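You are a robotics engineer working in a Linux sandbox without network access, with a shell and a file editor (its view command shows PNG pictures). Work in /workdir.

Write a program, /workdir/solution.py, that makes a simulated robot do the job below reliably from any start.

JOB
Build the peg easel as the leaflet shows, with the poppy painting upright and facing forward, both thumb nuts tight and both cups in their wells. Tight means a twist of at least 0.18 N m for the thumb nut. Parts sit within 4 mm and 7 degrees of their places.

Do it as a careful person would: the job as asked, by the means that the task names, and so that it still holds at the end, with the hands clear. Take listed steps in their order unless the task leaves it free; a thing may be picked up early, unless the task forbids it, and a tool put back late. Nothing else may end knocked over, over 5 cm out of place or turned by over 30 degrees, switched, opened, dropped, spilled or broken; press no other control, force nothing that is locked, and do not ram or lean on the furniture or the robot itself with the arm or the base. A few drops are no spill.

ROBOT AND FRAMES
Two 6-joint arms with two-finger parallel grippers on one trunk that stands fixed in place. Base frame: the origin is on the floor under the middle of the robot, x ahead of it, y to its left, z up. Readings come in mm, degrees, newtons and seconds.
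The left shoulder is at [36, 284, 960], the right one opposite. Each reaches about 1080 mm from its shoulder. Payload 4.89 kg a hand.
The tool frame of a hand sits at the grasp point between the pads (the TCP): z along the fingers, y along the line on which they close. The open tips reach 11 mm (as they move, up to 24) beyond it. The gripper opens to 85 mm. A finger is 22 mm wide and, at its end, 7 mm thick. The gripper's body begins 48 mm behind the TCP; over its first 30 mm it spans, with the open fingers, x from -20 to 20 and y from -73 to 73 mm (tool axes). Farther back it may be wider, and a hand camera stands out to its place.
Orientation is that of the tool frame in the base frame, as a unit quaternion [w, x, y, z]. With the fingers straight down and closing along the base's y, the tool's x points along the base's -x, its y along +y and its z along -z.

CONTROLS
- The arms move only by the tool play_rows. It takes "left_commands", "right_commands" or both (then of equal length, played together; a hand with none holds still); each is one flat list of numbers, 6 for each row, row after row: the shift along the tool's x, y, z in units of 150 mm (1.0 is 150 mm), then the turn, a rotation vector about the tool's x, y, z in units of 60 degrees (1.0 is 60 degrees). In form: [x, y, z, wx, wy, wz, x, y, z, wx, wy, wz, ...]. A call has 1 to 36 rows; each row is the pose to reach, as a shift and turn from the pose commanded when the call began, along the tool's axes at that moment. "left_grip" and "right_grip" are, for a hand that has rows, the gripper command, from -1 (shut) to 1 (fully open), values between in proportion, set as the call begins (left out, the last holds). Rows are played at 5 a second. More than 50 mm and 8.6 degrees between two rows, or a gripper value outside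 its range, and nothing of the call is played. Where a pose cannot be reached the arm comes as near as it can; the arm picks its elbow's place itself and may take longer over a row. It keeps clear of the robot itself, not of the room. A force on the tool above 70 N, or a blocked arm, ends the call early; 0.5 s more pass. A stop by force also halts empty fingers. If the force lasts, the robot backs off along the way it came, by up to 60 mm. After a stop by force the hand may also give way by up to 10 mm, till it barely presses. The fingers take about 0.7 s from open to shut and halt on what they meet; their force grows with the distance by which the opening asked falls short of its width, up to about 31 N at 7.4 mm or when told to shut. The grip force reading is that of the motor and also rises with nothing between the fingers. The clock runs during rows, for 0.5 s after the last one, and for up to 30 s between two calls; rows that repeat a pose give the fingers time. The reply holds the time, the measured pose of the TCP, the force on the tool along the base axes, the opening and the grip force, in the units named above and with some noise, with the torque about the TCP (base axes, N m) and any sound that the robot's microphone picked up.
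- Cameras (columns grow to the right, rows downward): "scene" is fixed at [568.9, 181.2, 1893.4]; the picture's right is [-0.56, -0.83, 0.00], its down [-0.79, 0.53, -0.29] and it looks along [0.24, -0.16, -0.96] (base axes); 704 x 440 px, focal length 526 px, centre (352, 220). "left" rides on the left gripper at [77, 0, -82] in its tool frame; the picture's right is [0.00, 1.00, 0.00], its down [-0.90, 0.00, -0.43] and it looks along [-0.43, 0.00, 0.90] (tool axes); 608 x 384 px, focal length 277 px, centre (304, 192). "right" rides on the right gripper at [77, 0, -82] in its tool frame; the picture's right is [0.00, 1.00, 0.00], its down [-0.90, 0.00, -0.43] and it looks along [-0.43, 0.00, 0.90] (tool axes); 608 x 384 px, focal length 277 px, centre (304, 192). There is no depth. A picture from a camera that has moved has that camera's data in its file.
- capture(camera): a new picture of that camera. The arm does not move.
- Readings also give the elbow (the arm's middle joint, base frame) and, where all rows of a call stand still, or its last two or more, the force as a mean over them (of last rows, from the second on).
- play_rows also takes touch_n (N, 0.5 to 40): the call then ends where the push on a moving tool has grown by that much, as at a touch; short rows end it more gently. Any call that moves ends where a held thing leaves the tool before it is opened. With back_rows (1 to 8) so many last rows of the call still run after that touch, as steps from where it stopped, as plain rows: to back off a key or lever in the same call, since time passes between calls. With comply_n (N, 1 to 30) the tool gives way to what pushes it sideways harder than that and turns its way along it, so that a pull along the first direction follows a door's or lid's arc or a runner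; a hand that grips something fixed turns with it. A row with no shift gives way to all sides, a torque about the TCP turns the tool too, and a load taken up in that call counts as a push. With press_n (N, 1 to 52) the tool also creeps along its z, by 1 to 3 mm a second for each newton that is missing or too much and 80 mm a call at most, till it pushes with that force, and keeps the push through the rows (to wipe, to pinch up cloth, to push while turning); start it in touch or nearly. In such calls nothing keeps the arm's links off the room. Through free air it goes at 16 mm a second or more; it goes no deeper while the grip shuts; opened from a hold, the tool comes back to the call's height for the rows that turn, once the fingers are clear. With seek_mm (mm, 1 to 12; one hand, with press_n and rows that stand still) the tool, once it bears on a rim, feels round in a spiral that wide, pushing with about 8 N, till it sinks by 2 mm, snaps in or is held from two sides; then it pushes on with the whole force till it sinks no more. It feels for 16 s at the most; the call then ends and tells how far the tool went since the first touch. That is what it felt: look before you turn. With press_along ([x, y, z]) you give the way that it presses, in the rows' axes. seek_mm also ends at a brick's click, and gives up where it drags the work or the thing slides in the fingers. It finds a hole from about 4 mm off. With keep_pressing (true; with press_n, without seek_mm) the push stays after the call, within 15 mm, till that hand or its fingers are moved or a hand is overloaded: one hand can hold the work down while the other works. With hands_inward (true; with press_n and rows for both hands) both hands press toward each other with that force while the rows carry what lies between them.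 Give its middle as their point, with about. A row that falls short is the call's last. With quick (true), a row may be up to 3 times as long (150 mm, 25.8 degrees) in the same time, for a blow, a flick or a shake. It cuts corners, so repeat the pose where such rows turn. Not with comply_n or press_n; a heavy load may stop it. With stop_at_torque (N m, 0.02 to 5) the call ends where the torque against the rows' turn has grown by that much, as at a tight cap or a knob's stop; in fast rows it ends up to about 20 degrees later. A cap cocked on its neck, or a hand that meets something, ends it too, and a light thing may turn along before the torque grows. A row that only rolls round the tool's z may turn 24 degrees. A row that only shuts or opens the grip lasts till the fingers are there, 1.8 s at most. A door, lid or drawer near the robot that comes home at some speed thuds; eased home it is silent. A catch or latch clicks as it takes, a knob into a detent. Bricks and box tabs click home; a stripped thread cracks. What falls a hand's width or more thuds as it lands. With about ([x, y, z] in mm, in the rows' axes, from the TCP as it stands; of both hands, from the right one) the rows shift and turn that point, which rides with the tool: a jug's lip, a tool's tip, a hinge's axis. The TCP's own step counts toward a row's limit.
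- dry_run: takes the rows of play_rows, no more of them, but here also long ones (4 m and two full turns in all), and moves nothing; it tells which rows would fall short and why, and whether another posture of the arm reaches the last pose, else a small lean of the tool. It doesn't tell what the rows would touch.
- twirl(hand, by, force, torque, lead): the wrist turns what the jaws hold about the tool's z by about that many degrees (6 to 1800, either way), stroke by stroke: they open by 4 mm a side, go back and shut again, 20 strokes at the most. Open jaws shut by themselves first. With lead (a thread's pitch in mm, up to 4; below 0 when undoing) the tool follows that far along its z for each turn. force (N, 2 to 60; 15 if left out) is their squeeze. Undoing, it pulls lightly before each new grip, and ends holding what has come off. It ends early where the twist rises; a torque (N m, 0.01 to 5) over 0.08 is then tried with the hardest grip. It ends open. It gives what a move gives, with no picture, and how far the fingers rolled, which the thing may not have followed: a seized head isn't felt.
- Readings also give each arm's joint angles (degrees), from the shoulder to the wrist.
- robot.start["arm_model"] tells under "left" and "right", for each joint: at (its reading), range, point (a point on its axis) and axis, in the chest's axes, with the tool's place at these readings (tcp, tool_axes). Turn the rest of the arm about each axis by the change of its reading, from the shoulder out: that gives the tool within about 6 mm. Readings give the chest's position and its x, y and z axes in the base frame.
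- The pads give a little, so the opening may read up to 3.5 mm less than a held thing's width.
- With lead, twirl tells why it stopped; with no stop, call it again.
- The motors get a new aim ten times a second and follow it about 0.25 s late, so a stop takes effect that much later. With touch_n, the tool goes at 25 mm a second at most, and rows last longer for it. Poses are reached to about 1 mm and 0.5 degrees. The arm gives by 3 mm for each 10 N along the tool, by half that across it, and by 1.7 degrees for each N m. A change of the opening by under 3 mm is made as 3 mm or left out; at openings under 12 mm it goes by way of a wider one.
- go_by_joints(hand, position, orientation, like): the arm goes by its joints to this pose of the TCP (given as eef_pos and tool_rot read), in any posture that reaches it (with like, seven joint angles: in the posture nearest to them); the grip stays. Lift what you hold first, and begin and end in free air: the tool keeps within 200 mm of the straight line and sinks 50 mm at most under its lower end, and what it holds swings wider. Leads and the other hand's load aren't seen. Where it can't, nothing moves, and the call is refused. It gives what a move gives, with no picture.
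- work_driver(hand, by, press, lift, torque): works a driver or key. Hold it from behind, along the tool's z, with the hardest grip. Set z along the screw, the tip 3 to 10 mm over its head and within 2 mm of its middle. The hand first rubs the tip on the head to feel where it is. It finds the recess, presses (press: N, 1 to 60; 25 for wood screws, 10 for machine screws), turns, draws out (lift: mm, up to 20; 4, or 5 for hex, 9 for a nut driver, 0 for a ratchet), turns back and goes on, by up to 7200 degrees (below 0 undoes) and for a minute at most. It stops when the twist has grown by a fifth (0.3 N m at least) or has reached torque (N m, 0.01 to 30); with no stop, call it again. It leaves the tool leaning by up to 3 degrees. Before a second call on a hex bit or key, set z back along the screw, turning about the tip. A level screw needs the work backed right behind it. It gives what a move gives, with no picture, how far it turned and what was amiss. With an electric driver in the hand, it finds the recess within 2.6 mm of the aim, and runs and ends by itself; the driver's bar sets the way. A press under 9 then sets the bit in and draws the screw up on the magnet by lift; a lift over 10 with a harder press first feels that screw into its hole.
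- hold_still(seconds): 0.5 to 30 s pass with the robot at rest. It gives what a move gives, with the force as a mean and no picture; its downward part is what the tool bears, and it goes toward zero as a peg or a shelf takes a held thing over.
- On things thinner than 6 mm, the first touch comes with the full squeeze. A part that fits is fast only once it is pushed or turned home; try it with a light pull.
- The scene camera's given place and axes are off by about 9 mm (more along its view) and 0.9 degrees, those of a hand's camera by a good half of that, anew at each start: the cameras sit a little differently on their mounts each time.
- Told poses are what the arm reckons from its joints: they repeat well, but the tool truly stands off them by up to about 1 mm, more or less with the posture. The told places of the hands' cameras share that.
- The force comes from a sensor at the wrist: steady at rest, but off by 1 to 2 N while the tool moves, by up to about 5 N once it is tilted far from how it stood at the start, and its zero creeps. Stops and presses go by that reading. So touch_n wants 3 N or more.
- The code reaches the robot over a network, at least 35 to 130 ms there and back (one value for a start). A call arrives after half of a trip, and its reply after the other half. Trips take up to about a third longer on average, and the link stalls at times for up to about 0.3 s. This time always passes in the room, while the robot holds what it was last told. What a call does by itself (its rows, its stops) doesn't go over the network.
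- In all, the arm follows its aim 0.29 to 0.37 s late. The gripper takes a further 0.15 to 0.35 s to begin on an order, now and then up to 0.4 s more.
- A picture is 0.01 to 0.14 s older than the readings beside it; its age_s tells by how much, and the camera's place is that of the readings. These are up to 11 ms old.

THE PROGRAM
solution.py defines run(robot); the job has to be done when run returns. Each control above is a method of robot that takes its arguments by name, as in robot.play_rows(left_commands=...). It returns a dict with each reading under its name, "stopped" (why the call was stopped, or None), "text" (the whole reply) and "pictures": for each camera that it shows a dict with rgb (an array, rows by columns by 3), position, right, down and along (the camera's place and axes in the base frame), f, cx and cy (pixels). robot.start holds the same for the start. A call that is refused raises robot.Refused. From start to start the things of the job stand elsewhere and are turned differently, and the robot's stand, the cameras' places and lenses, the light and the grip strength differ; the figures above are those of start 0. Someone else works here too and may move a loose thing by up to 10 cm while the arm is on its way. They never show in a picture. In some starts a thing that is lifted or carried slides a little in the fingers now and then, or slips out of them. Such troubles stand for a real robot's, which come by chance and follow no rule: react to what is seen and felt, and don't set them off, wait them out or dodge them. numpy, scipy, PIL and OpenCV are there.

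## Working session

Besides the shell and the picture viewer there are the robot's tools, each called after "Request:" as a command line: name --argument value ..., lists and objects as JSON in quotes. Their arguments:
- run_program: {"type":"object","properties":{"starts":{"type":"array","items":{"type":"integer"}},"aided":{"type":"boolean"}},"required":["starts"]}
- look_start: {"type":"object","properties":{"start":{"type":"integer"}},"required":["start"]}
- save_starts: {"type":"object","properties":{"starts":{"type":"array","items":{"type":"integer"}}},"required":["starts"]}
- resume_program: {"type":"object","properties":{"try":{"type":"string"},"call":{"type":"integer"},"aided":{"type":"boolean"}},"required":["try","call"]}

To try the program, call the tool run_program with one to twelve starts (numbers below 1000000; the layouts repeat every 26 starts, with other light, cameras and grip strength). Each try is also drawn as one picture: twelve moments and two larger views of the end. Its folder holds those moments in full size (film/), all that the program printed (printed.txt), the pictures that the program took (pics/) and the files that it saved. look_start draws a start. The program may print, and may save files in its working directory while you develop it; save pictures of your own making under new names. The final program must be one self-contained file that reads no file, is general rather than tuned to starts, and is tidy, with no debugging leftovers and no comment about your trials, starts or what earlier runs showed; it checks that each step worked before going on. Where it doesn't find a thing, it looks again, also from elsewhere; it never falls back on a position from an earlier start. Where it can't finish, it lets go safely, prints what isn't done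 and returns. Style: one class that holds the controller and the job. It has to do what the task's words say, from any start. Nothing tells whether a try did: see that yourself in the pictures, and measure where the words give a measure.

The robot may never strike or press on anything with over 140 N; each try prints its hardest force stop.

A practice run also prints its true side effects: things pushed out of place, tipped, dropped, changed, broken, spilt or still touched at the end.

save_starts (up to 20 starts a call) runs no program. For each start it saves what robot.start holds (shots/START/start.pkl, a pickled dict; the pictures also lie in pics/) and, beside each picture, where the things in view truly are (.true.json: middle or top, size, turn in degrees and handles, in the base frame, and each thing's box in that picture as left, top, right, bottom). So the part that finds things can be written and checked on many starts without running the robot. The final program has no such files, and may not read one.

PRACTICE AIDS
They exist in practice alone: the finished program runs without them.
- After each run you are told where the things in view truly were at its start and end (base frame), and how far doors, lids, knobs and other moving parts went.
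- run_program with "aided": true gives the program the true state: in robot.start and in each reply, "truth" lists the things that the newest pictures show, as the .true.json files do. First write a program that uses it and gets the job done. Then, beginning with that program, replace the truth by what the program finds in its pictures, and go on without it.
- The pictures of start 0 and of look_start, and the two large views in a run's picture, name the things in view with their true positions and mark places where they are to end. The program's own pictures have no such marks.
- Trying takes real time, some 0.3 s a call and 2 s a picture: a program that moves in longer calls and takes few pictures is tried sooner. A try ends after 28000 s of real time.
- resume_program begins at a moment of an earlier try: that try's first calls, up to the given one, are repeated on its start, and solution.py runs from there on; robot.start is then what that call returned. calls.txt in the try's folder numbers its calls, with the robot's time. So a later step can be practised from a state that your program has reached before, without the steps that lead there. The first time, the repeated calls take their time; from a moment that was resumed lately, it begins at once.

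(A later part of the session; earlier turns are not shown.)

```bash
cd /workdir && ls -la . src dev tmp | head -100 && wc -l src/*.py && cat src/10_head.py
```

```text
.:
total 128
drwxr-xr-x 10 agent agent  4096 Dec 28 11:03 .
drwxr-xr-x 22 root  root   4096 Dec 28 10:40 ..
drwxr-xr-x  2 agent agent  4096 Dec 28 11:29 __pycache__
drwxr-xr-x  2 agent agent  4096 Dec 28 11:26 dev
drwxr-xr-x  2 agent agent  4096 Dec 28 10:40 pics
drwxr-xr-x 15 agent agent  4096 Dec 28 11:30 runs
drwxr-xr-x 28 agent agent  4096 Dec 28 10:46 shots
-rw-r--r--  1 agent agent 89396 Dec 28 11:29 solution.py
drwxr-xr-x  2 agent agent  4096 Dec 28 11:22 src
drwxr-xr-x  3 agent agent  4096 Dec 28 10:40 start0
drwxr-xr-x  2 agent agent  4096 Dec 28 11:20 tmp

dev:
total 68
drwxr-xr-x  2 agent agent 4096 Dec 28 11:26 .
drwxr-xr-x 10 agent agent 4096 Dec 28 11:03 ..
-rwxr-xr-x  1 agent agent  175 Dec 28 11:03 build.sh
-rw-r--r--  1 agent agent 1649 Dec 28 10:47 explore_base.py
-rw-r--r--  1 agent agent 2713 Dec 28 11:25 lib.py
-rw-r--r--  1 agent agent 8134 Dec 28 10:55 measure.py
-rw-r--r--  1 agent agent  498 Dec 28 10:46 mont.py
-rw-r--r--  1 agent agent  983 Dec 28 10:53 ortho.py
-rw-r--r--  1 agent agent 1848 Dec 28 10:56 reach.py
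-rw-r--r--  1 agent agent  664 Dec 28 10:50 show.py
-rw-r--r--  1 agent agent  607 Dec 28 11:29 t1.py
-rw-r--r--  1 agent agent  618 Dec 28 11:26 t2.py
-rw-r--r--  1 agent agent  512 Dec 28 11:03 t_survey.py
-rw-r--r--  1 agent agent 5442 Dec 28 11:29 trace.py
-rw-r--r--  1 agent agent  290 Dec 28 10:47 truth.py

src:
total 112
drwxr-xr-x  2 agent agent  4096 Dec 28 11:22 .
drwxr-xr-x 10 agent agent  4096 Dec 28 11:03 ..
-rw-r--r--  1 agent agent 16649 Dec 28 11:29 10_head.py
-rw-r--r--  1 agent agent 13464 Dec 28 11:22 20_arm.py
-rw-r--r--  1 agent agent 11524 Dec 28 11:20 30_see.py
-rw-r--r--  1 agent agent 12506 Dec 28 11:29 40_find.py
-rw-r--r--  1 agent agent  8930 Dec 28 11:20 50_look.py
-rw-r--r--  1 agent agent  8576 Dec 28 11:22 60_plan.py
-rw-r--r--  1 agent agent  9952 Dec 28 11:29 70_hand.py
-rw-r--r--  1 agent agent  1746 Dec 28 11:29 80_job.py

tmp:
total 40292
drwxr-xr-x  2 agent agent     4096 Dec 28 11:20 .
drwxr-xr-x 10 agent agent     4096 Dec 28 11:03 ..
-rw-r--r--  1 agent agent  1787157 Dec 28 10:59 a.png
-rw-r--r--  1 agent agent     1609 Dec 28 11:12 a.py
-rw-r--r--  1 agent agent    81960 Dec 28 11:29 all.py
-rw-r--r--  1 agent agent  1079107 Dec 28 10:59 b.png
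-rw-r--r--  1 agent agent      673 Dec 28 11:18 b.py
-rw-r--r--  1 agent agent  1798764 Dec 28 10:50 c.png
-rw-r--r--  1 agent agent     1170 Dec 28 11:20 c.py
-rw-r--r--  1 agent agent 12618600 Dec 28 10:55 cams.pkl
-rw-r--r--  1 agent agent  1466161 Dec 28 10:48 d.png
-rw-r--r--  1 agent agent      868 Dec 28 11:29 d.py
-rw-r--r--  1 agent agent  1443198 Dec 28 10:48 e.png
-rw-r--r--  1 agent agent  1097876 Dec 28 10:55 fit_base_back.png
-rw-r--r--  1 agent agent   936170 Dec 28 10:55 fit_base_front.png
-rw-r--r--  1 agent agent  1238250 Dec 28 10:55 fit_base_side.png
-rw-r--r--  1 agent agent  1207284 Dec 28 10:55 fit_base_top.png
-rw-r--r--  1 agent agent  1205861 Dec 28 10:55 fit_base_top2.png
-rw-r--r--  1 agent agent  1125356 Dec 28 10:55 fit_block.png
-rw-r--r--  1 agent agent  1043805 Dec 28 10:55 fit_cup.png
-rw-r--r--  1 agent agent  1113732 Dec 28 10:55 fit_holder_top.png
-rw-r--r--  1 agent agent  1006546 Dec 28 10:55 fit_ledge_end.png
-rw-r--r--  1 agent agent   907354 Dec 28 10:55 fit_ledge_top.png
-rw-r--r--  1 agent agent  1085653 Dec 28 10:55 fit_nut.png
-rw-r--r--  1 agent agent   974329 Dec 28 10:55 fit_paint.png
-rw-r--r--  1 agent agent   982056 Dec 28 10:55 fit_paint2.png
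-rw-r--r--  1 agent agent  1039240 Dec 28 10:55 fit_peg.png
-rw-r--r--  1 agent agent  1124801 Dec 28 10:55 fit_small.png
-rw-r--r--  1 agent agent  1100659 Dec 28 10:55 fit_up_foot.png
-rw-r--r--  1 agent agent  1184921 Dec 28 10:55 fit_up_stud.png
-rw-r--r--  1 agent agent  1146980 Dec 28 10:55 fit_up_top.png
-rw-r--r--  1 agent agent  1354314 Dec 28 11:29 m.png
-rw-r--r--  1 agent agent     1601 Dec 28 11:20 o
-rw-r--r--  1 agent agent      845 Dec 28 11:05 t.py
-rw-r--r--  1 agent agent     3161 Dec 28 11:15 w1.pkl
-rw-r--r--  1 agent agent     3161 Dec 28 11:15 w12.pkl
-rw-r--r--  1 agent agent     3161 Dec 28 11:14 w4.pkl
-rw-r--r--  1 agent agent     3161 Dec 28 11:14 w6.pkl
-rw-r--r--  1 agent agent     3161 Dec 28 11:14 w7.pkl
-rw-r--r--  1 agent agent     3161 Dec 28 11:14 w9.pkl
  359 src/10_head.py
  256 src/20_arm.py
  191 src/30_see.py
  198 src/40_find.py
  151 src/50_look.py
  136 src/60_plan.py
  184 src/70_hand.py
   27 src/80_job.py
 1502 total
"""Builds the peg easel of the leaflet with two arms, their hand cameras and their force sensors.

Lengths are in mm, angles in degrees, poses are 4 x 4 matrices. The base is first set with its front
to the robot, for the uprights and the pegs, and then turned round, so that its top leans into reach.
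Parts are found by fitting the edges of their models to the pictures.
"""
from itertools import islice, product
from types import SimpleNamespace as Record

import cv2
import numpy as np
from scipy.spatial.transform import Rotation

EYE = np.eye(4)
UP = np.array([0.0, 0.0, 1.0])
SIDES = {"left": 1, "right": -1}
OTHER = {"left": "right", "right": "left"}


# ---------------------------------------------------------------- poses

def shift(x=0.0, y=0.0, z=0.0):
    pose = np.eye(4)
    pose[:3, 3] = x, y, z
    return pose


def spin(vector):
    pose = np.eye(4)
    pose[:3, :3] = Rotation.from_rotvec(np.radians(vector)).as_matrix()
    return pose


def turn(axis, degrees):
    return spin(np.eye(3)["xyz".index(axis)] * degrees)


def twist(vector):
    return shift(*vector[:3]) @ spin(vector[3:])


def untwist(pose):
    return np.r_[pose[:3, 3], np.degrees(Rotation.from_matrix(pose[:3, :3]).as_rotvec())]


def inverse(pose):
    return np.linalg.inv(pose)


def carry(pose, points):
    return np.asarray(points, float) @ pose[:3, :3].T + pose[:3, 3]


def length(vectors):
    return np.linalg.norm(vectors, axis=-1)


def unit(vectors):
    vectors = np.asarray(vectors, float)
    return vectors / np.maximum(length(vectors), 1e-9)[..., None]


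def frame(origin, z, y):
    """The pose at origin with this z axis, and its y axis as near to y as can be."""
    pose = np.eye(4)
    z = unit(z)
    x = unit(np.cross(y, z))
    pose[:3] = np.c_[x, np.cross(z, x), z, origin]
    return pose


def angle(a, b):
    return np.degrees(np.arccos(np.clip(unit(a) @ unit(b), -1, 1)))


def apart(a, b):
    """Distance and angle between two poses."""
    step = untwist(inverse(a) @ b)
    return length(step[:3]), length(step[3:])


DOWN = turn("y", 180)


# ---------------------------------------------------------------- solids

def box(low, high, place=EYE):
    low, high = np.array(low, float), np.array(high, float)
    return place @ shift(*(low + high) / 2), (high - low) / 2


def rod(bottom, top, radius, place=EYE):
    return place @ shift(z=(bottom + top) / 2), np.array([radius, radius, (top - bottom) / 2])


def ring(radius, count):
    """Points, tangents and outward normals of a circle about z."""
    a = (np.arange(count) + 0.5) * 2 * np.pi / count
    out = np.c_[np.cos(a), np.sin(a), 0 * a]
    return out * radius, np.cross(UP, out), out


def round_hole(place, diameter):
    points, tangents, out = ring(diameter / 2, 12 if diameter < 20 else 28)
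    return carry(place, points), tangents @ place[:3, :3].T, -out @ place[:3, :3].T, place[:3, 2]


def square_hole(place, width, depth):
    points, tangents = [], []
    for quarter, (half, off) in enumerate([(width / 2, depth / 2), (depth / 2, width / 2)] * 2):
        side = place @ turn("z", 90 * quarter)
        points.append(carry(side, [[t * half, -off, 0] for t in (-0.7, -0.25, 0.25, 0.7)]))
        tangents.append(np.tile(side[:3, 0], (4, 1)))
    points, tangents = np.vstack(points), np.vstack(tangents)
    return points, tangents, np.cross(place[:3, 2], tangents), place[:3, 2]


def box_edges(place, half):
    """Rows of point, tangent, both face normals and both face widths along the edges of a box."""
    rows = []
    for k in range(3):
        i, j = (k + 1) % 3, (k + 2) % 3
        count = int(np.clip(half[k] / 2, 3, 44))
        for a, b in ((-1, -1), (-1, 1), (1, -1), (1, 1)):
            for t in (np.arange(count) + 0.5) / count * 2 - 1:
                point = np.zeros(3)
                point[[k, i, j]] = t * (half[k] - 1), a * half[i], b * half[j]
                rows.append(np.r_[carry(place, point), place[:3, k], a * place[:3, i], b * place[:3, j],
                                  2 * half[j], 2 * half[i]])
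    return np.array(rows)


def rod_edges(place, half, eye):
    """The same rows for the rims of a rod and for its sides as seen from eye."""
    radius, height = half[0], half[2]
    points, tangents, out = ring(radius, 24 if radius > 5 else 8)
    sizes = np.tile([2 * height, 2 * radius], (len(out), 1))
    rows = [np.c_[points + s * height * UP, tangents, out, 0 * out + s * UP, sizes] for s in (-1, 1)]
    eye = carry(inverse(place), eye)
    if length(eye[:2]) > radius * 1.05:
        for s in (-1, 1):
            a = np.arctan2(eye[1], eye[0]) + s * np.arccos(radius / length(eye[:2]))
            side = np.array([np.cos(a), np.sin(a), 0])
            to_eye = unit(eye * [1, 1, 0] - radius * side)
            rows += [np.r_[radius * side + z * UP, UP, side + to_eye, side - to_eye, 99, 99][None]
                     for z in np.linspace(1.5 - height, height - 1.5, int(0.8 * height)) if height > 2.5]
    rows = np.vstack(rows)
    rows[:, :12] = (rows[:, :12].reshape(-1, 4, 3) @ place[:3, :3].T).reshape(-1, 12)
    rows[:, :3] += place[:3, 3]
    return rows


def hidden(points, eye, place, half, is_rod=False):
    """Which points the solid hides from eye."""
    back = inverse(place)
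    start = carry(back, points)
    way = carry(back, eye) - start
    way[np.abs(way) < 1e-9] = 1e-9
    half = half - 0.25
    a, b = (-half - start) / way, (half - start) / way
    enter, leave = np.minimum(a, b).max(1), np.maximum(a, b).min(1)
    if is_rod:
        square = (way[:, :2] ** 2).sum(1)
        middle = -(start[:, :2] * way[:, :2]).sum(1) / square
        span = np.sqrt(np.maximum(middle ** 2 - ((start[:, :2] ** 2).sum(1) - half[0] ** 2) / square, 0))
        enter, leave = np.maximum(enter, middle - span), np.minimum(leave, middle + span)
    return np.maximum(enter, 0) < np.minimum(leave, 1)


def distances(points, place, half, is_rod=False):
    """Distances from a solid's surface, negative inside."""
    local = np.abs((points - place[:3, 3]) @ place[:3, :3])
    over = np.stack([length(local[..., :2]) - half[0], local[..., 2] - half[2]], -1) if is_rod else local - half
    return length(np.maximum(over, 0)) + np.minimum(over.max(-1), 0)


def shape(name, boxes=(), rods=(), holes=(), rests=(EYE,), twins=(EYE,), colour="wood", enough=0.68):
    """A model: its solids, the edges that a picture shows, how it can lie and its equivalent poses."""
    edges, cloud = [np.zeros((0, 14))], []
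    for k, (place, half) in enumerate(boxes):
        rows = box_edges(place, half)
        for other in list(boxes[:k]) + list(boxes[k + 1:]):
            rows = rows[distances(rows[:, :3], *other) > 0.3]
        edges.append(rows)
        cloud += [rows[::3, :3], carry(place, half * (np.indices((2, 2, 2)).reshape(3, -1).T * 2 - 1))]
    for place, half in rods:
        cloud += [carry(place, ring(half[0], 12)[0] + z * half[2] * UP) for z in (-1, 0, 1)]
    cloud = np.vstack(cloud)
    middle = (cloud.min(0) + cloud.max(0)) / 2
    rests = [shift(*-carry(rest, middle)[:2], -carry(rest, cloud)[:, 2].min()) @ rest for rest in rests]
    return Record(name=name, boxes=boxes, rods=rods, holes=holes, edges=np.vstack(edges), cloud=cloud, middle=middle,
                  radius=length(cloud - middle).max(), rests=rests, twins=twins, colour=colour, round=not boxes,
                  solids=[(*s, False) for s in boxes] + [(*s, True) for s in rods], grasps=[], enough=enough)


def outline(model, eye, focal):
    """Points, tangents, outward directions and kinds (0 crease, 1 silhouette, 2 hole) of the visible edges."""
    rows = np.vstack([model.edges] + [rod_edges(place, half, eye) for place, half in model.rods])
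    if model.colour == "metal":
        rows = rows[rows[:, 2] < 0.75 * model.cloud[:, 2].max()]
    sight = eye - rows[:, :3]
    facing = np.c_[(sight * rows[:, 6:9]).sum(1), (sight * rows[:, 9:12]).sum(1)]
    pixels = focal * facing * rows[:, 12:] / (sight ** 2).sum(1)[:, None]
    seen = (facing > 0).any(1) & ~((facing > 0).all(1) & (pixels.min(1) < 2.5))
    rows, facing = rows[seen], facing[seen]
    parts = [(rows[:, :3], rows[:, 3:6], rows[:, 6:9] + rows[:, 9:12], 1 - (facing > 0).all(1))]
    for points, tangents, out, normal in model.holes:
        if unit(eye - points[0]) @ normal > 0.3:
            parts.append((points, tangents, out, np.full(len(points), 2)))
    points, tangents, out, kinds = (np.concatenate(p) for p in zip(*parts))
    seen = ~np.any([hidden(points, eye, *solid) for solid in model.solids], axis=0)
    return points[seen], tangents[seen], out[seen], kinds[seen]


# ---------------------------------------------------------------- the hand

LENS = frame([76.6, 0, -81.6], [-0.4302, 0, 0.9027], [-0.9027, 0, -0.4302])


def tip(gap):
    """How far the fingertips reach beyond the TCP at this opening."""
    return np.sqrt(57.15 ** 2 - (gap / 2 - 6) ** 2) - 33.15


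def hand_balls(gap):
    """Rows of centre and radius of balls that fill the hand, in the tool frame."""
    y, z = gap / 2, tip(gap)
    knuckle = -68 - 20 * (gap / 85) ** 2
    finger = [(x, y + 3.5, z - d, 3.5) for x in (-7.5, 0, 7.5) for d in (3.5, 11, 19, 27, 34)]
    finger += [(x, y + t, z, 0) for x in (-11, 11) for t in (0, 7)]
    finger += [(x, y + 7.5, z - d, 6) for x in (-5, 5) for d in (13, 23, 33)]
    finger += [(x, y + 10, z - 48, 11) for x in (-9, 9)] + [(x, y / 2 + 11, z / 2 - 65, 11) for x in (-9, 9)]
    finger += [(0, y + 23, z - 52, 13), (0, y / 2 + 40, (z - 52 + knuckle) / 2, 14), (0, 56, knuckle, 14),
               (0, 13, -68, 21), (0, 22, -88, 22), (84, 7, -98, 19)]
    finger = np.array(finger, float)
    body = [(0, 0, -d, 42) for d in (122, 148, 175, 205)] + [(0, 0, -242, 50), (0, 0, -265, 48),
                                                             (-44, 0, -102, 25), (55, 0, -115, 10)]
    return np.vstack([finger, finger * [1, -1, 1, 1], body])


def finger_mask(gap, lens, picture):
    """Where a hand's picture shows its own fingers."""
    y, z = gap / 2, tip(gap)
    pieces = [[(11.5, y - 0.3, z + 0.5), (11.5, y + 8, z + 0.5), (11.5, y - 0.3, z - 38), (11.5, y + 8, z - 38)],
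              [(11, y + 2, z - 6), (11, y + 14, z - 6), (11, y + 2, z - 45), (11, y + 16, z - 45)],
              [(20, y + 1, z - 38), (20, y + 18, z - 38), (20, 2, -70), (20, 22, -70)],
              [(15, y + 8, z - 38), (15, y + 33, z - 43), (15, 70, -72), (15, y + 8, z - 60)]]
    mask = np.zeros(picture.rgb.shape[:2], np.uint8)
    for piece in pieces:
        corners = np.vstack([piece, np.array(piece) * [-1, 1, 1]])
        for side in (1, -1):
            pixels = project(picture, lens, corners * [1, side, 1])[0]
            cv2.fillConvexPoly(mask, cv2.convexHull(np.int32(np.round(pixels))), 1)
    return mask


def pinch(point, tilt, width, place=EYE, cost=0.0):
    """Both grasps whose fingertips end at point, closing along y and leaning by tilt from -z, in the axes of place."""
    tool = place @ shift(*point) @ turn("y", 180 + tilt) @ shift(z=-tip(width))
    return [Record(pose=tool @ turn("z", roll), width=width, cost=cost) for roll in (0, 180)]


def pinches(place, width, depth, spots, tilts):
    """Grasps on a bar along place's x whose top is at place; spots and tilts map values to their costs."""
    grasps = []
    for spot, spot_cost in spots.items():
        for tilt, tilt_cost in tilts.items():
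            sin = np.sin(np.radians(tilt))
            point = [spot - min(depth, 20) / 2 * sin, 0, 11 * abs(sin) - depth]
            grasps += pinch(point, tilt, width, place, spot_cost + tilt_cost)
    return grasps


def leaning(*tilts, each=0.03):
    return {sign * tilt: each * tilt for tilt in tilts for sign in (1, -1)}


# ---------------------------------------------------------------- the kit

LEAN = 12.0
MAST = shift(0, 14.6, 55) @ turn("x", -LEAN)
SOCKET_DEPTH = 36.0
BOARD_THICKNESS = 6.0
ALL_ROUND = [turn("z", a) for a in range(0, 360, 15)]
ON_ALL_SIDES = [turn("x", a) for a in (0, 180, 90, -90)]

BASE = shape(
    "base",
    [box((-110, -19, -44.5), (110, 19, 0), MAST), box((-110, -102.5, 16), (110, -54.5, 30))]
    + [box((x - 10.6, -102, 0), (x + 10.6, 102, 16)) for x in (-89.8, 89.8)],
    holes=[square_hole(MAST @ shift(x), 20.7, 16.6) for x in (-60, 60)]
    + [round_hole(shift(x, -78.5, 30), 34.6) for x in (-45, 45)])
UPRIGHT = shape(
    "upright", [box((-10, -8, 0), (10, 8, 239))], [rod(239, 270, 2.5)],
    [round_hole(turn("x", 90 * s) @ shift(0, 56 * s, 8), 7) for s in (1, -1)],
    rests=[turn("x", -90), turn("y", 90)], twins=[EYE, turn("z", 180)])
LEDGE = shape(
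    "ledge", [box((-110, -27, 0), (110, 27, 20)), box((-110, -27, 20), (110, -17.5, 29))],
    holes=[square_hole(shift(x, 11, z) @ turn("x", a), 20.7, 16.6) for x in (-60, 60) for z, a in ((20, 0), (0, 180))],
    rests=[EYE, turn("x", 169), turn("x", 90), turn("x", -90)])
HOLDER = shape(
    "holder", [box((-80, -27, 9), (80, 27, 23)), box((-80, -27, 0), (80, -19.5, 9)), box((-80, 20, 0), (80, 27, 9))],
    holes=[square_hole(shift(x, 11, z) @ turn("x", a), 20.7, 16.6) for x in (-60, 60) for z, a in ((23, 0), (9, 180))],
    rests=ON_ALL_SIDES)
RAIL = shape(
    "rail", [box((-80, -12, 0), (80, 12, 16))],
    holes=[round_hole(shift(x, 0, z) @ turn("x", a), 8.6) for x in (-60, 60) for z, a in ((16, 0), (0, 180))],
    rests=[EYE, turn("x", 90)], twins=[EYE, turn("z", 180)])
PAINTING = shape("painting", [box((-90, -8, 0), (90, 8, 130))], colour="canvas", enough=0.35)
PEG = shape("peg", rods=[rod(0, 18, 7.8), rod(-24, 0, 3), rod(-26, -24, 2)],
            rests=[turn("y", 90), EYE, turn("y", 180)], twins=ALL_ROUND, colour="red", enough=0.5)
NUT = shape("nut", rods=[rod(4, 14, 12.7), rod(0, 4, 8)],
            holes=[round_hole(shift(z=14), 6), round_hole(turn("x", 180), 6)],
            rests=[EYE, turn("y", 40), turn("y", 90), turn("y", 180)], twins=ALL_ROUND, colour="brass", enough=0.48)
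CUP = shape("cup", rods=[rod(0, 30, 16.6)], holes=[round_hole(shift(z=30), 33.6)],
            rests=[EYE, turn("y", 20), turn("y", 90)], twins=ALL_ROUND, colour="metal", enough=0.55)
BLOCK = shape("peg block", [box((-40.5, -13, 0), (40.5, 13, 30))],
              holes=[round_hole(shift(x, 0, 30), 7) for x in (-27, 27)])
RACK = shape("rack", [box((-60, y - 6, 0), (60, y + 6, 20)) for y in (-15, 15)])
BOARD = shape("parts board", [box((-150, -130, 0), (150, 130, BOARD_THICKNESS)),
                              box((140, -130, BOARD_THICKNESS), (150, 130, 18))], colour="board", enough=0.58)
STOCK = [(BASE, 1), (BOARD, 2), (LEDGE, 1), (HOLDER, 1), (PAINTING, 1), (UPRIGHT, 2), (RAIL, 1), (BLOCK, 1),
         (CUP, 2), (NUT, 2), (PEG, 2)]

BASE.grasps = (pinches(MAST, 38, 30, {0: 0}, leaning(0, 15, 30))
               + pinches(shift(0, -78.5, 30), 48, 20, {0: 1}, leaning(0, 15, 30, 45)))
UPRIGHT.grasps = pinches(frame([0, -8, 0], [0, -1, 0], [-1, 0, 0]), 20, 13.5,
                         {65: 0, 80: 0.3, 100: 0.8, 120: 1.5}, leaning(0, 8, 18, 30, each=0.02))
for end in (1, -1):
    LEDGE.grasps += pinches(shift(z=20), 54, 17.5, {95 * end: 0}, {end * t: 0.01 * t for t in (20, 30, 40)})
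LEDGE.grasps += pinches(shift(z=20), 54, 17.5, {0: 0}, leaning(0, 20))
HOLDER.grasps = pinches(shift(z=23), 54, 20, {0: 0, -15: 0.5, 15: 0.5}, leaning(0, 10, 20, 30))
RAIL.grasps = pinches(shift(z=16), 24, 13.5, {0: 0, -20: 0.5, 20: 0.5}, leaning(0, 15, 30))
PAINTING.grasps = pinches(shift(z=130), 16, 17, {0: 0, -15: 0.5, 15: 0.5}, leaning(0, 10, 20, 30))
for tilt in (0, 20, 40, 55, 65, 80):
    PEG.grasps += pinch([min(11 * np.cos(np.radians(tilt)) - 6, 0.5) * (tilt > 45) - 2 * (25 < tilt < 45), 0, 3.5],
                        tilt, 16, cost=0.015 * tilt)
for off, tilt in product((0, -5, 5), (0, 20, -20)):
    PEG.grasps += pinch([off, -4, -6 + 11 * abs(np.sin(np.radians(tilt)))], tilt, 44, turn("x", 90), cost=2)
NUT.grasps = pinch([0, 0, 3], 0, 26)
for tilt in (25, 45):
    NUT.grasps += pinch([-3, 0, 2.5 + 11 * np.sin(np.radians(tilt))], tilt, 26, cost=1)
for tilt in (0, 20, 35, 50):
    CUP.grasps += pinch([-8 * np.sin(np.radians(tilt)), 0, 14 + 8 * np.sin(np.radians(tilt))], tilt, 34, cost=0.03 * tilt)


# ---------------------------------------------------------------- pictures

def project(picture, lens, points):
    """Pixels and depths of points, seen from the pose lens."""
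    local = (np.asarray(points, float) - lens[:3, 3]) @ lens[:3, :3]
    return picture.centre + picture.f * local[..., :2] / np.maximum(local[..., 2:], 1), local[..., 2]


def sample(image, pixels):
    pixels = np.float32(pixels)
    return cv2.remap(image, pixels[..., 0], pixels[..., 1], cv2.INTER_CUBIC, borderMode=cv2.BORDER_REPLICATE)
```

```bash
cd /workdir && cat src/20_arm.py src/30_see.py
```

```text
class Setback(Exception):
    """A step did not work out."""


class EaselBuilder:
    def __init__(self, robot):
        self.robot = robot
        self.reading = dict(robot.start)
        self.random = np.random.default_rng(0)
        self.links = {side: self.measure_links(side) for side in SIDES}
        self.aim = {side: self.tool(side) for side in SIDES}
        self.mount = {side: np.eye(4) for side in SIDES}
        self.held = {side: None for side in SIDES}
        self.things = []
        self.base = None
        self.table = Record(height=740.0, near=None, far=None)

    # ------------------------------------------------------------ kinematics

    def measure_links(self, side):
        model = self.robot.start["arm_model"][side]
        point, across = np.array(model["point"], float), np.array(model["axis"][1], float)
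        flat = point - np.outer(point @ across, across)
        down = np.array(model["tool_axes"][2], float)
        wrist = point[5] + unit(model["axis"][5]) * (unit(model["axis"][5]) @ (point[6] - point[5]))
        return Record(root=point[0] + self.robot.start["chest position"], upper=length(flat[3] - flat[1]),
                      fore=length(flat[4] - flat[3]), offset=(wrist - point[0]) @ across,
                      wrist=length(wrist - point[5]), hand=(model["tcp"] - wrist) @ down,
                      limits=np.delete(np.array(model["range"], float), 2, axis=0))

    def solve_joints(self, side, poses):
        """Joint angles for tool poses, and how many mm of reach are to spare (negative: out of reach)."""
        arm, sign = self.links[side], SIDES[side]
        poses = np.asarray(poses)
        x, z = poses[..., :3, 0], poses[..., :3, 2]
        wrist = poses[..., :3, 3] - arm.hand * z - arm.root
        heading = np.arctan2(wrist[..., 1], wrist[..., 0])
        heading = heading - np.arcsin(np.clip(arm.offset / length(wrist[..., :2]), -1, 1))
        ahead = np.stack([np.cos(heading), np.sin(heading), 0 * heading], -1)
        across = np.cross(UP, ahead)
        link = unit(np.cross(z, across))
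        end = wrist - arm.wrist * link
        out, up = (end * ahead).sum(-1), end[..., 2]
        span = np.hypot(out, up)
        elbow = np.arccos(np.clip((span ** 2 - arm.upper ** 2 - arm.fore ** 2) / (2 * arm.upper * arm.fore), -1, 1))
        shoulder = np.arctan2(out, up) - np.arctan2(arm.fore * np.sin(elbow), arm.upper + arm.fore * np.cos(elbow))
        pitch = shoulder + elbow + np.pi / 2 - np.arctan2((link * ahead).sum(-1), link[..., 2])
        swing = np.arccos(np.clip(-sign * (z * across).sum(-1), -1, 1))
        roll = -sign * np.arctan2((np.cross(x, link) * z).sum(-1), -(link * x).sum(-1))
        joints = np.degrees(np.stack([-sign * heading, shoulder, elbow, pitch, swing, roll], -1))
        joints[..., 3] = (joints[..., 3] + 75) % 360 - 75
        allowed = ((joints > arm.limits[:, 0] + 2.5) & (joints < arm.limits[:, 1] - 2.5)).all(-1)
        allowed &= (np.sin(swing) > 0.4) & (joints[..., 3] > 25) & (joints[..., 2] < 145)
        return joints, np.where(allowed, arm.upper + arm.fore - span - 3, -99.0)

    def arm_at(self, side, joints):
        """The tool's pose at these joint angles, and balls that fill the arm behind the hand."""
        arm, sign = self.links[side], SIDES[side]
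        heading, shoulder, elbow, pitch, swing, roll = np.radians(joints)
        ahead = np.array([np.cos(heading), -sign * np.sin(heading), 0])
        across = np.array([-ahead[1], ahead[0], 0])
        upper, fore, link, normal = (np.sin(a) * ahead + np.cos(a) * UP for a in (
            shoulder, shoulder + elbow, shoulder + elbow - pitch + np.pi / 2, shoulder + elbow - pitch + np.pi))
        bend = arm.root + arm.upper * upper
        end = bend + arm.fore * fore
        knuckle = end + arm.offset * across
        z = np.sin(swing) * normal - sign * np.cos(swing) * across
        x = -np.cos(roll) * link + sign * np.sin(roll) * np.cross(z, link)
        pose = np.eye(4)
        pose[:3] = np.c_[x, np.cross(z, x), z, knuckle + arm.wrist * link + arm.hand * z]
        balls = [np.r_[bend + t * arm.fore * fore, 62 - 16 * t] for t in np.linspace(0, 1, 10)]
        balls += [np.r_[end + t * arm.offset * across, 50] for t in (-0.2, 0.3, 0.65, 1)]
        balls += [np.r_[knuckle + t * link, 48] for t in (-25, 50)]
        balls += [np.r_[bend + arm.offset * across, 70]]
        return pose, np.array(balls)

    # ------------------------------------------------------------ readings and calls

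    def tool(self, side):
        pose = shift(*self.reading[side + "_eef_pos"])
        pose[:3, :3] = Rotation.from_quat(np.roll(self.reading[side + "_tool_rot"], -1)).as_matrix()
        return pose

    def gap(self, side):
        return float(np.clip(self.reading[side + "_finger_gap"], 0, 85))

    def call(self, control, **arguments):
        try:
            reply = getattr(self.robot, control)(**arguments)
        except self.robot.Refused as refusal:
            raise Setback(f"{control} was refused: {refusal}") from None
        self.reading.update(reply)
        for side, thing in self.held.items():
            if thing:
                thing.pose = self.tool(side) @ thing.grip
        return reply

    def play(self, side, poses, gap=None, **options):
        """Plays tool poses as rows, in as many calls as it takes; tells why it stopped, if it did."""
        poses = list(poses)
        if gap is not None:
            options[side + "_grip"] = float(np.clip(gap / 42.5 - 1, -1, 1))
        while poses:
            rows = np.array([untwist(inverse(self.aim[side]) @ pose) for pose in poses[:36]])
            too_far = np.flatnonzero(length(rows[:, 3:]) > 100)
            rows = rows[:too_far[0]] if len(too_far) else rows
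            commands = (rows / [150, 150, 150, 60, 60, 60]).ravel().tolist()
            stopped = self.call("play_rows", **{side + "_commands": commands}, **options)["stopped"]
            self.aim[side], poses = poses[len(rows) - 1], poses[len(rows):]
            if stopped or "press_n" in options or "comply_n" in options:
                self.aim[side] = self.tool(side)
            if stopped:
                return stopped
        return None

    def line(self, side, goal, step=25.0, **options):
        """Moves the tool straight to goal, by step mm a row."""
        start = self.aim[side]
        way = untwist(inverse(start) @ goal)
        count = int(np.ceil(max(length(way[:3]) / step, length(way[3:]) / min(step / 3, 6), 0.5)))
        return self.play(side, [start @ twist(way * (k + 1) / count) for k in range(count)], **options)

    def set_gap(self, side, gap):
        if gap == 0 or abs(gap - self.gap(side)) > 3:
            self.play(side, [self.aim[side]] * 2, gap)

    # ------------------------------------------------------------ clearance and free moves

    def body(self, side, pose, gap, load=None):
        """Balls that fill an arm with its tool at pose, and points of its load (a model and its grip)."""
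        hand = hand_balls(gap)
        balls = [np.c_[carry(pose, hand[:, :3]), hand[:, 3]], self.arm_at(side, self.solve_joints(side, pose)[0])[1]]
        if load:
            points = carry(pose @ load[1], load[0])
            balls.append(np.c_[points, np.zeros(len(points))])
        return np.vstack(balls)

    def load(self, side):
        thing = self.held[side]
        return thing and (carry(inverse(thing.pose), self.cloud(thing)), thing.grip)

    def family(self, thing):
        """A thing with all that is mounted on it."""
        return [thing] + [t for t in self.things if t.seat is not None and thing.model is BASE]

    def cloud(self, thing):
        return np.vstack([carry(self.where(t), t.model.cloud) for t in self.family(thing)])

    def where(self, thing):
        return thing.pose if thing.seat is None else self.base.pose @ thing.seat

    def room(self, balls, without=(), ground=1):
        """The least distance of balls from the things, the leaflet and (times ground) the table and its boards."""
        centres, radii = balls[:, :3], balls[:, 3]
        height = centres[:, 2] - self.table.height
        before = np.maximum(self.table.near - centres[:, 0], 0) if self.table.near else 0
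        least = ground * (np.where(before > 0, np.hypot(np.maximum(height, 0), before), height) - radii).min()
        if self.table.far:
            behind = (self.table.far + 0.55 * height - centres[:, 0]) * 0.87 - radii
            least = min(least, np.maximum(behind, height - 290 - radii).min())
        for thing in self.things:
            if any(thing is t for t in without):
                continue
            pose = self.where(thing)
            near = length(centres - carry(pose, thing.model.middle)) - radii - thing.model.radius < least
            if near.any():
                for place, half, is_rod in thing.model.solids:
                    gap = (distances(centres[near], pose @ place, half, is_rod) - radii[near]).min()
                    least = min(least, gap * (ground if thing.model is BOARD else 1))
        return least

    def other_arm(self, side):
        other = OTHER[side]
        balls = self.body(other, self.aim[other], self.gap(other), self.load(other))
        return balls[(balls[:, 3] > 10) | (np.arange(len(balls)) % 4 == 0)]

    def free_room(self, side, pose, other, gap=None):
        """The clearance of an arm and what it holds from everything else."""
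        balls = self.body(side, pose, self.gap(side) if gap is None else gap, self.load(side))
        some = balls[(balls[:, 3] > 10) | (np.arange(len(balls)) % 4 == 0)]
        between = (length(some[:, None, :3] - other[:, :3]) - some[:, None, 3] - other[:, 3]).min()
        return min(between - 15, self.room(balls, self.family(self.held[side]) if self.held[side] else ()))

    def joint_leg(self, side, a, b, step):
        """Tool poses from joints a to joints b, easing in and out."""
        rough = [self.arm_at(side, a + (b - a) * t)[0] for t in np.linspace(0, 1, 9)]
        steps = np.array([apart(p, q) for p, q in zip(rough, rough[1:])]) * 8
        count = int(np.ceil(max(steps[:, 0].max() / step, steps[:, 1].max() / min(step / 5, 7), 1)))
        speeds = np.r_[0.35, 0.7, np.ones(count - 1), 0.7, 0.35]
        return [self.arm_at(side, a + (b - a) * t)[0] for t in np.cumsum(speeds) / speeds.sum()]

    def route(self, side, goal):
        """Joint angles of the corners of a clear way to goal, or None."""
        start, other = self.aim[side], self.other_arm(side)
        (a, b), spare = self.solve_joints(side, [start, goal])
        ends = [self.free_room(side, pose, other) for pose in (start, goal)]
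        if spare[1] < 0 or ends[1] < 0:
            return None
        known = {}

        def clear(p, q):
            key = (p.tobytes(), q.tobytes())
            if key not in known:
                known[key] = all(
                    self.free_room(side, pose, other) >= min(
                        20, *(room - 1 + 0.15 * apart(pose, end)[0] for room, end in zip(ends, (start, goal))))
                    for pose in self.joint_leg(side, p, q, 22))
            return known[key]

        def raised(pose):
            inward = unit((self.links[side].root - pose[:3, 3]) * [1, 1, 0])
            moves = [h * UP + d * inward for h, d in ((50, 0), (120, 0), (110, 70), (200, 60), (260, 160), (40, 150))]
            moves += [-90 * pose[:3, 2] + h * UP for h in (0, 80)]
            joints, reach = self.solve_joints(side, [shift(*move) @ pose for move in moves])
            return list(joints[reach > 0])

        def cost(way):
            return sum(length((q - p) * [1, 1, 0.6, 0.4, 0.4, 0.3]) + 3 for p, q in zip(way, way[1:]))

        firsts, lasts = [[]] + [[q] for q in raised(start)], [[]] + [[q] for q in raised(goal)]
        middles = [[]] + [[np.r_[q[:5], roll]] for q in raised(self.rest_pose(side))[:2] for roll in (a[5], b[5])]
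        for middle in middles:
            for way in sorted(([a, *f, *middle, *l, b] for f in firsts for l in lasts), key=cost):
                legs = list(zip(way, way[1:]))
                if all(clear(p, q) for p, q in legs[:1] + legs[:0:-1]):
                    return way
        return None

    def travel(self, side, goal, gap=None):
        """Takes the tool to goal by a clear way, sending the other arm aside if need be."""
        if gap is not None and gap < self.gap(side):
            self.set_gap(side, gap)
        way = self.route(side, goal)
        if way is None and self.park(OTHER[side]):
            way = self.route(side, goal)
        if way is None:
            raise Setback(f"no clear way for the {side} hand")
        for a, b in zip(way, way[1:]):
            stopped = self.play(side, self.joint_leg(side, a, b, 28 if self.held[side] else 42))
            if stopped:
                raise Setback(f"the {side} arm was stopped: {stopped}")
        if apart(self.tool(side), goal)[0] > 6:
            self.aim[side] = self.tool(side)
            raise Setback(f"the {side} hand fell short of its goal")
        if gap is not None:
            self.set_gap(side, gap)

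    def rest_pose(self, side):
        return shift(500, 470 * SIDES[side], self.table.height + 300) @ DOWN

    def park(self, side):
        if apart(self.aim[side], self.rest_pose(side))[0] < 5 or self.route(side, self.rest_pose(side)) is None:
            return False
        self.travel(side, self.rest_pose(side))
        return True

    # ------------------------------------------------------------ pictures and edge fitting

    def capture(self, side):
        """A picture of a hand's camera; the hand's aim is set to where the camera's place says it is."""
        shot = self.call("capture", camera=side)["pictures"][side]
        told, other = frame(shot["position"], shot["along"], shot["down"]), OTHER[side]
        self.aim[side] = told @ inverse(LENS)
        return Record(side=side, rgb=np.asarray(shot["rgb"]), f=shot["f"], gap=self.gap(side), layers={},
                      centre=np.array([shot["cx"], shot["cy"]]) - 0.5, told=told, error=EYE, tools=dict(self.aim),
                      other=self.body(other, self.aim[other], self.gap(other)))

    def lens(self, picture):
        return picture.told @ self.mount[picture.side] @ picture.error

    def layer(self, picture, name):
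        """A picture prepared for one purpose: edges of some colour, or the mask of the fingers."""
        if name not in picture.layers:
            if name == "fingers":
                mask = finger_mask(picture.gap, LENS @ self.mount[picture.side], picture)
                image = cv2.dilate(mask, np.ones((7, 7), np.uint8))
            else:
                image = cv2.GaussianBlur(np.float32(picture.rgb), (0, 0), 0.7)
                r, g, b = cv2.split(image + 4)
                if name == "red":
                    image = np.clip(13 * (r - 2 * g + b) / (r + g + b) - 0.75, 0, 1)
                elif name == "brass":
                    glare = (g > 0.955 * r) & (r > 0.93 * g) & (g > 190) & (b < 0.9 * g)
                    image = np.maximum(np.clip(10 * (g - b) / (g + b) - 2.2, 0, 1) * (r > 0.9 * g), glare)
                elif name in ("wood", "board"):
                    image = r + g - 1.6 * b
                elif name == "metal":
                    image = np.maximum(b - cv2.GaussianBlur(b, (0, 0), 1.6), 0)
                elif name == "canvas":
                    image = b
            picture.layers[name] = image
        return picture.layers[name]

    def pose_in(self, picture, thing):
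        for side, held in self.held.items():
            if held is thing:
                return picture.tools[side] @ thing.grip
        return self.where(thing)

    def unblocked(self, eye, points, balls, poses):
        """Which points can be seen from eye past an arm's balls and past things, given as pairs of model and pose."""
        rays = points - eye
        balls = balls[(balls[:, 3] > 3) & (length(balls[:, :3] - eye) - balls[:, 3] < length(rays).max(initial=0))]
        along = np.clip(rays @ (balls[:, :3] - eye).T / (rays ** 2).sum(1)[:, None], 0, 1)
        free = (length(eye + along[..., None] * rays[:, None] - balls[:, :3]) > balls[:, 3] + 1).all(1)
        for model, pose in poses:
            middle = carry(pose, model.middle) - eye
            along = np.clip(rays @ middle / (rays ** 2).sum(1), 0, 1)
            if model is not BOARD and (length(along[:, None] * rays - middle) < model.radius).any():
                for place, half, is_rod in model.solids:
                    free &= ~hidden(points, eye, pose @ place, half, is_rod)
        return free

    def in_sight(self, picture, points, without=None, border=4):
        """Which points the picture shows, hidden neither by an arm nor by a thing other than without."""
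        lens = self.lens(picture)
        pixels, depth = project(picture, lens, points)
        size = np.array(picture.rgb.shape[1::-1])
        seen = (depth > 25) & (depth < 650) & ((pixels > border) & (pixels < size - 1 - border)).all(-1)
        u, v = np.int32(np.clip(pixels, 0, size - 1) + 0.5).T
        seen &= self.layer(picture, "fingers")[v, u] == 0
        if seen.any():
            poses = [(t.model, self.pose_in(picture, t)) for t in self.things if t is not without]
            seen[seen] = self.unblocked(lens[:3, 3], points[seen], picture.other, poses)
        return seen

    def match(self, picture, thing, reach, slack=0):
        """The edges of the picture within reach pixels of a thing's outline, shifted as a whole by up to slack."""
        pose, lens, model = self.pose_in(picture, thing), self.lens(picture), thing.model
        points, tangents, out, kinds = outline(model, carry(inverse(pose), lens[:3, 3]), picture.f)
        world = carry(pose, points)
        seen = self.in_sight(picture, world, thing)
        if seen.sum() < 5:
            return None
        points, world, kinds = points[seen], world[seen], kinds[seen]
        pixels = project(picture, lens, world)[0]
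        along = unit(project(picture, lens, carry(pose, points + tangents[seen]))[0] - pixels)
        normals = along[:, ::-1] * [1, -1]
        outward = project(picture, lens, carry(pose, points + out[seen]))[0] - pixels
        normals *= np.where((outward * normals).sum(1) < 0, -1, 1)[:, None]
        steps = np.arange(-reach - slack - 2, reach + slack + 2.1, 0.5)
        spots = pixels[:, None] + steps[:, None] * normals[:, None]

        def slope(name):
            profile = sum(sample(self.layer(picture, name), spots + k * along[:, None]) for k in (-0.8, 0.8))
            return (profile[:, :-2] - profile[:, 2:]) / 2

        colours = slope("colours")
        strength = length(colours)
        if model.colour == "wood":
            strength *= np.where((colours @ [1, 1, -1.6] < 0) & (kinds[:, None] > 0), 0.4, 1)
        elif model.colour in ("red", "brass"):
            tinted = np.clip(cv2.blur(slope(model.colour), (7, 1)) * 8, 0.3, 2)
            strength *= np.choose(kinds[:, None], [1, tinted, colours.sum(2) > 0])
        elif model.colour == "metal":
            strength = np.where(kinds[:, None] == 2, 2 * sample(self.layer(picture, "metal"), spots)[:, 1:-1], strength)
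        steps, rows = steps[1:-1], np.arange(len(points))
        centres = np.zeros(len(points))
        if slack:
            shifts = np.indices((2 * slack + 1,) * 2).reshape(2, -1).T - slack
            shifts = shifts[length(shifts) <= slack]
            soft = cv2.blur(np.float32(strength / (strength + 20)), (5, 1))
            votes = soft[rows, np.int32(np.round((shifts @ normals.T - steps[0]) * 2))].mean(1)
            centres = normals @ shifts[np.argmax(votes * (1 - 0.1 * length(shifts) / slack))]
        inner = strength[:, 1:-1]
        peaks = (inner >= strength[:, :-2]) & (inner > strength[:, 2:])
        best = 1 + np.argmax(peaks * inner * np.exp(-((steps[1:-1] - centres[:, None]) / reach) ** 2), axis=1)
        before, top, after = (strength[rows, best + k] for k in (-1, 0, 1))
        offsets = steps[best] + np.clip(0.25 * (after - before) / np.maximum(2 * top - before - after, 1e-3), -1, 1)
        found = peaks[rows, best - 1] & (top > 6) & (np.abs(offsets - centres) < reach + 0.5)
        return Record(picture=picture, thing=thing, points=points, normals=normals, offsets=offsets, kinds=kinds,
                      pixels=pixels + offsets[:, None] * normals, weights=found * np.minimum(top / 18, 1),
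                      raised=world[:, 2] > self.table.height + BOARD_THICKNESS + 3)

    def unknown(self, owner, key, spread, pivot=EYE):
        """An unknown of a fit: the pose owner[key] may be off by about spread (mm, degrees) in the axes of pivot."""
        return Record(owner=owner, key=key, spread=np.array(spread, float), pivot=pivot, start=owner[key],
                      x=np.zeros(6), thing=None)

    def freedom(self, thing, spread, pivot=None):
        """The unknown for a thing's grip, seat or pose, as it is held, mounted or loose."""
        if any(thing is held for held in self.held.values()):
            key, middle = "grip", shift(z=12)
        elif thing.seat is not None:
            key, middle = "seat", thing.seat
        else:
            key, middle = "pose", shift(*carry(thing.pose, thing.model.middle))
        unknown = self.unknown(vars(thing), key, spread, middle if pivot is None else pivot)
        unknown.thing = thing
        return unknown

    def residuals(self, match, unknowns):
        """Pixel errors of matched edges and their slopes over the unknowns."""
        picture, thing = match.picture, match.thing
        pose, lens = self.pose_in(picture, thing), self.lens(picture)
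        world = carry(pose, match.points)
        pixels, depth = project(picture, lens, world)
        errors = ((pixels - match.pixels) * match.normals).sum(1)
        inward = -((pixels - picture.centre) * match.normals).sum(1)
        push = np.c_[match.normals * picture.f, inward] / depth[:, None] @ lens[:3, :3].T
        slopes = np.zeros((len(errors), 6 * len(unknowns)))
        for k, unknown in enumerate(unknowns):
            if unknown.owner is vars(picture) or unknown.key == picture.side:
                sign, pivot = -1, lens
            elif unknown.thing is thing:
                sign, pivot = 1, pose @ inverse(getattr(thing, unknown.key)) @ unknown.pivot @ shift(*unknown.x[:3])
            elif unknown.thing is not None and unknown.thing.model is BASE and thing.seat is not None:
                sign, pivot = 1, unknown.pivot @ shift(*unknown.x[:3])
            else:
                continue
            lever = np.radians(np.cross(world - pivot[:3, 3], push))
            slopes[:, 6 * k:6 * k + 6] = sign * np.c_[push @ pivot[:3, :3], lever @ pivot[:3, :3]]
        return errors, slopes

    def fit(self, pictures, unknowns, reaches=(5, 3, 2, 1.5), slack=0, also=()):
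        """Adjusts the unknowns till the outlines of their things (and of also) lie on the pictures' edges."""
        things = [u.thing for u in unknowns if u.thing] + list(also)
        prior = np.concatenate([0.5 / u.spread for u in unknowns]) ** 2
        for stage, reach in enumerate(reaches):
            matches = [self.match(p, t, reach, 0 if stage else slack) for p in pictures for t in things]
            matches = [m for m in matches if m]
            if not matches:
                break
            trust = np.concatenate([m.weights for m in matches])
            for scale in (2 + slack * (not stage), 0.6, 0.35, 0.35):
                errors, slopes = (np.concatenate(p) for p in zip(*(self.residuals(m, unknowns) for m in matches)))
                weighted = slopes.T * trust / (1 + (errors / (scale * reach)) ** 2) ** 2
                x = np.concatenate([u.x for u in unknowns])
                x -= np.linalg.solve(weighted @ slopes + np.diag(prior), weighted @ errors + prior * x)
                for unknown, part in zip(unknowns, x.reshape(-1, 6)):
                    unknown.x = part
                    step = unknown.pivot @ twist(part) @ inverse(unknown.pivot)
                    unknown.owner[unknown.key] = step @ unknown.start if unknown.thing else unknown.start @ step
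        for side, thing in self.held.items():
            if thing:
                thing.pose = self.aim[side] @ thing.grip

    def agreement(self, pictures, thing, tolerance=1.0):
        """The share of a thing's outline that lies on edges of the pictures, and how many points tell."""
        hits, total = 0.0, 0.0
        for match in filter(None, (self.match(picture, thing, 2.5) for picture in pictures)):
            worth = np.choose(match.kinds, [0.1, 0.1, 1.0] if thing.model is CUP else [0.5, 1.0, 2.5])
            worth = worth * np.where(match.raised | (thing.model is BOARD), 1, 0.3)
            hits += (worth * match.weights * np.exp(-(match.offsets / (1.3 * tolerance)) ** 4)).sum()
            total += worth.sum()
        return hits / (total + 3), total
```

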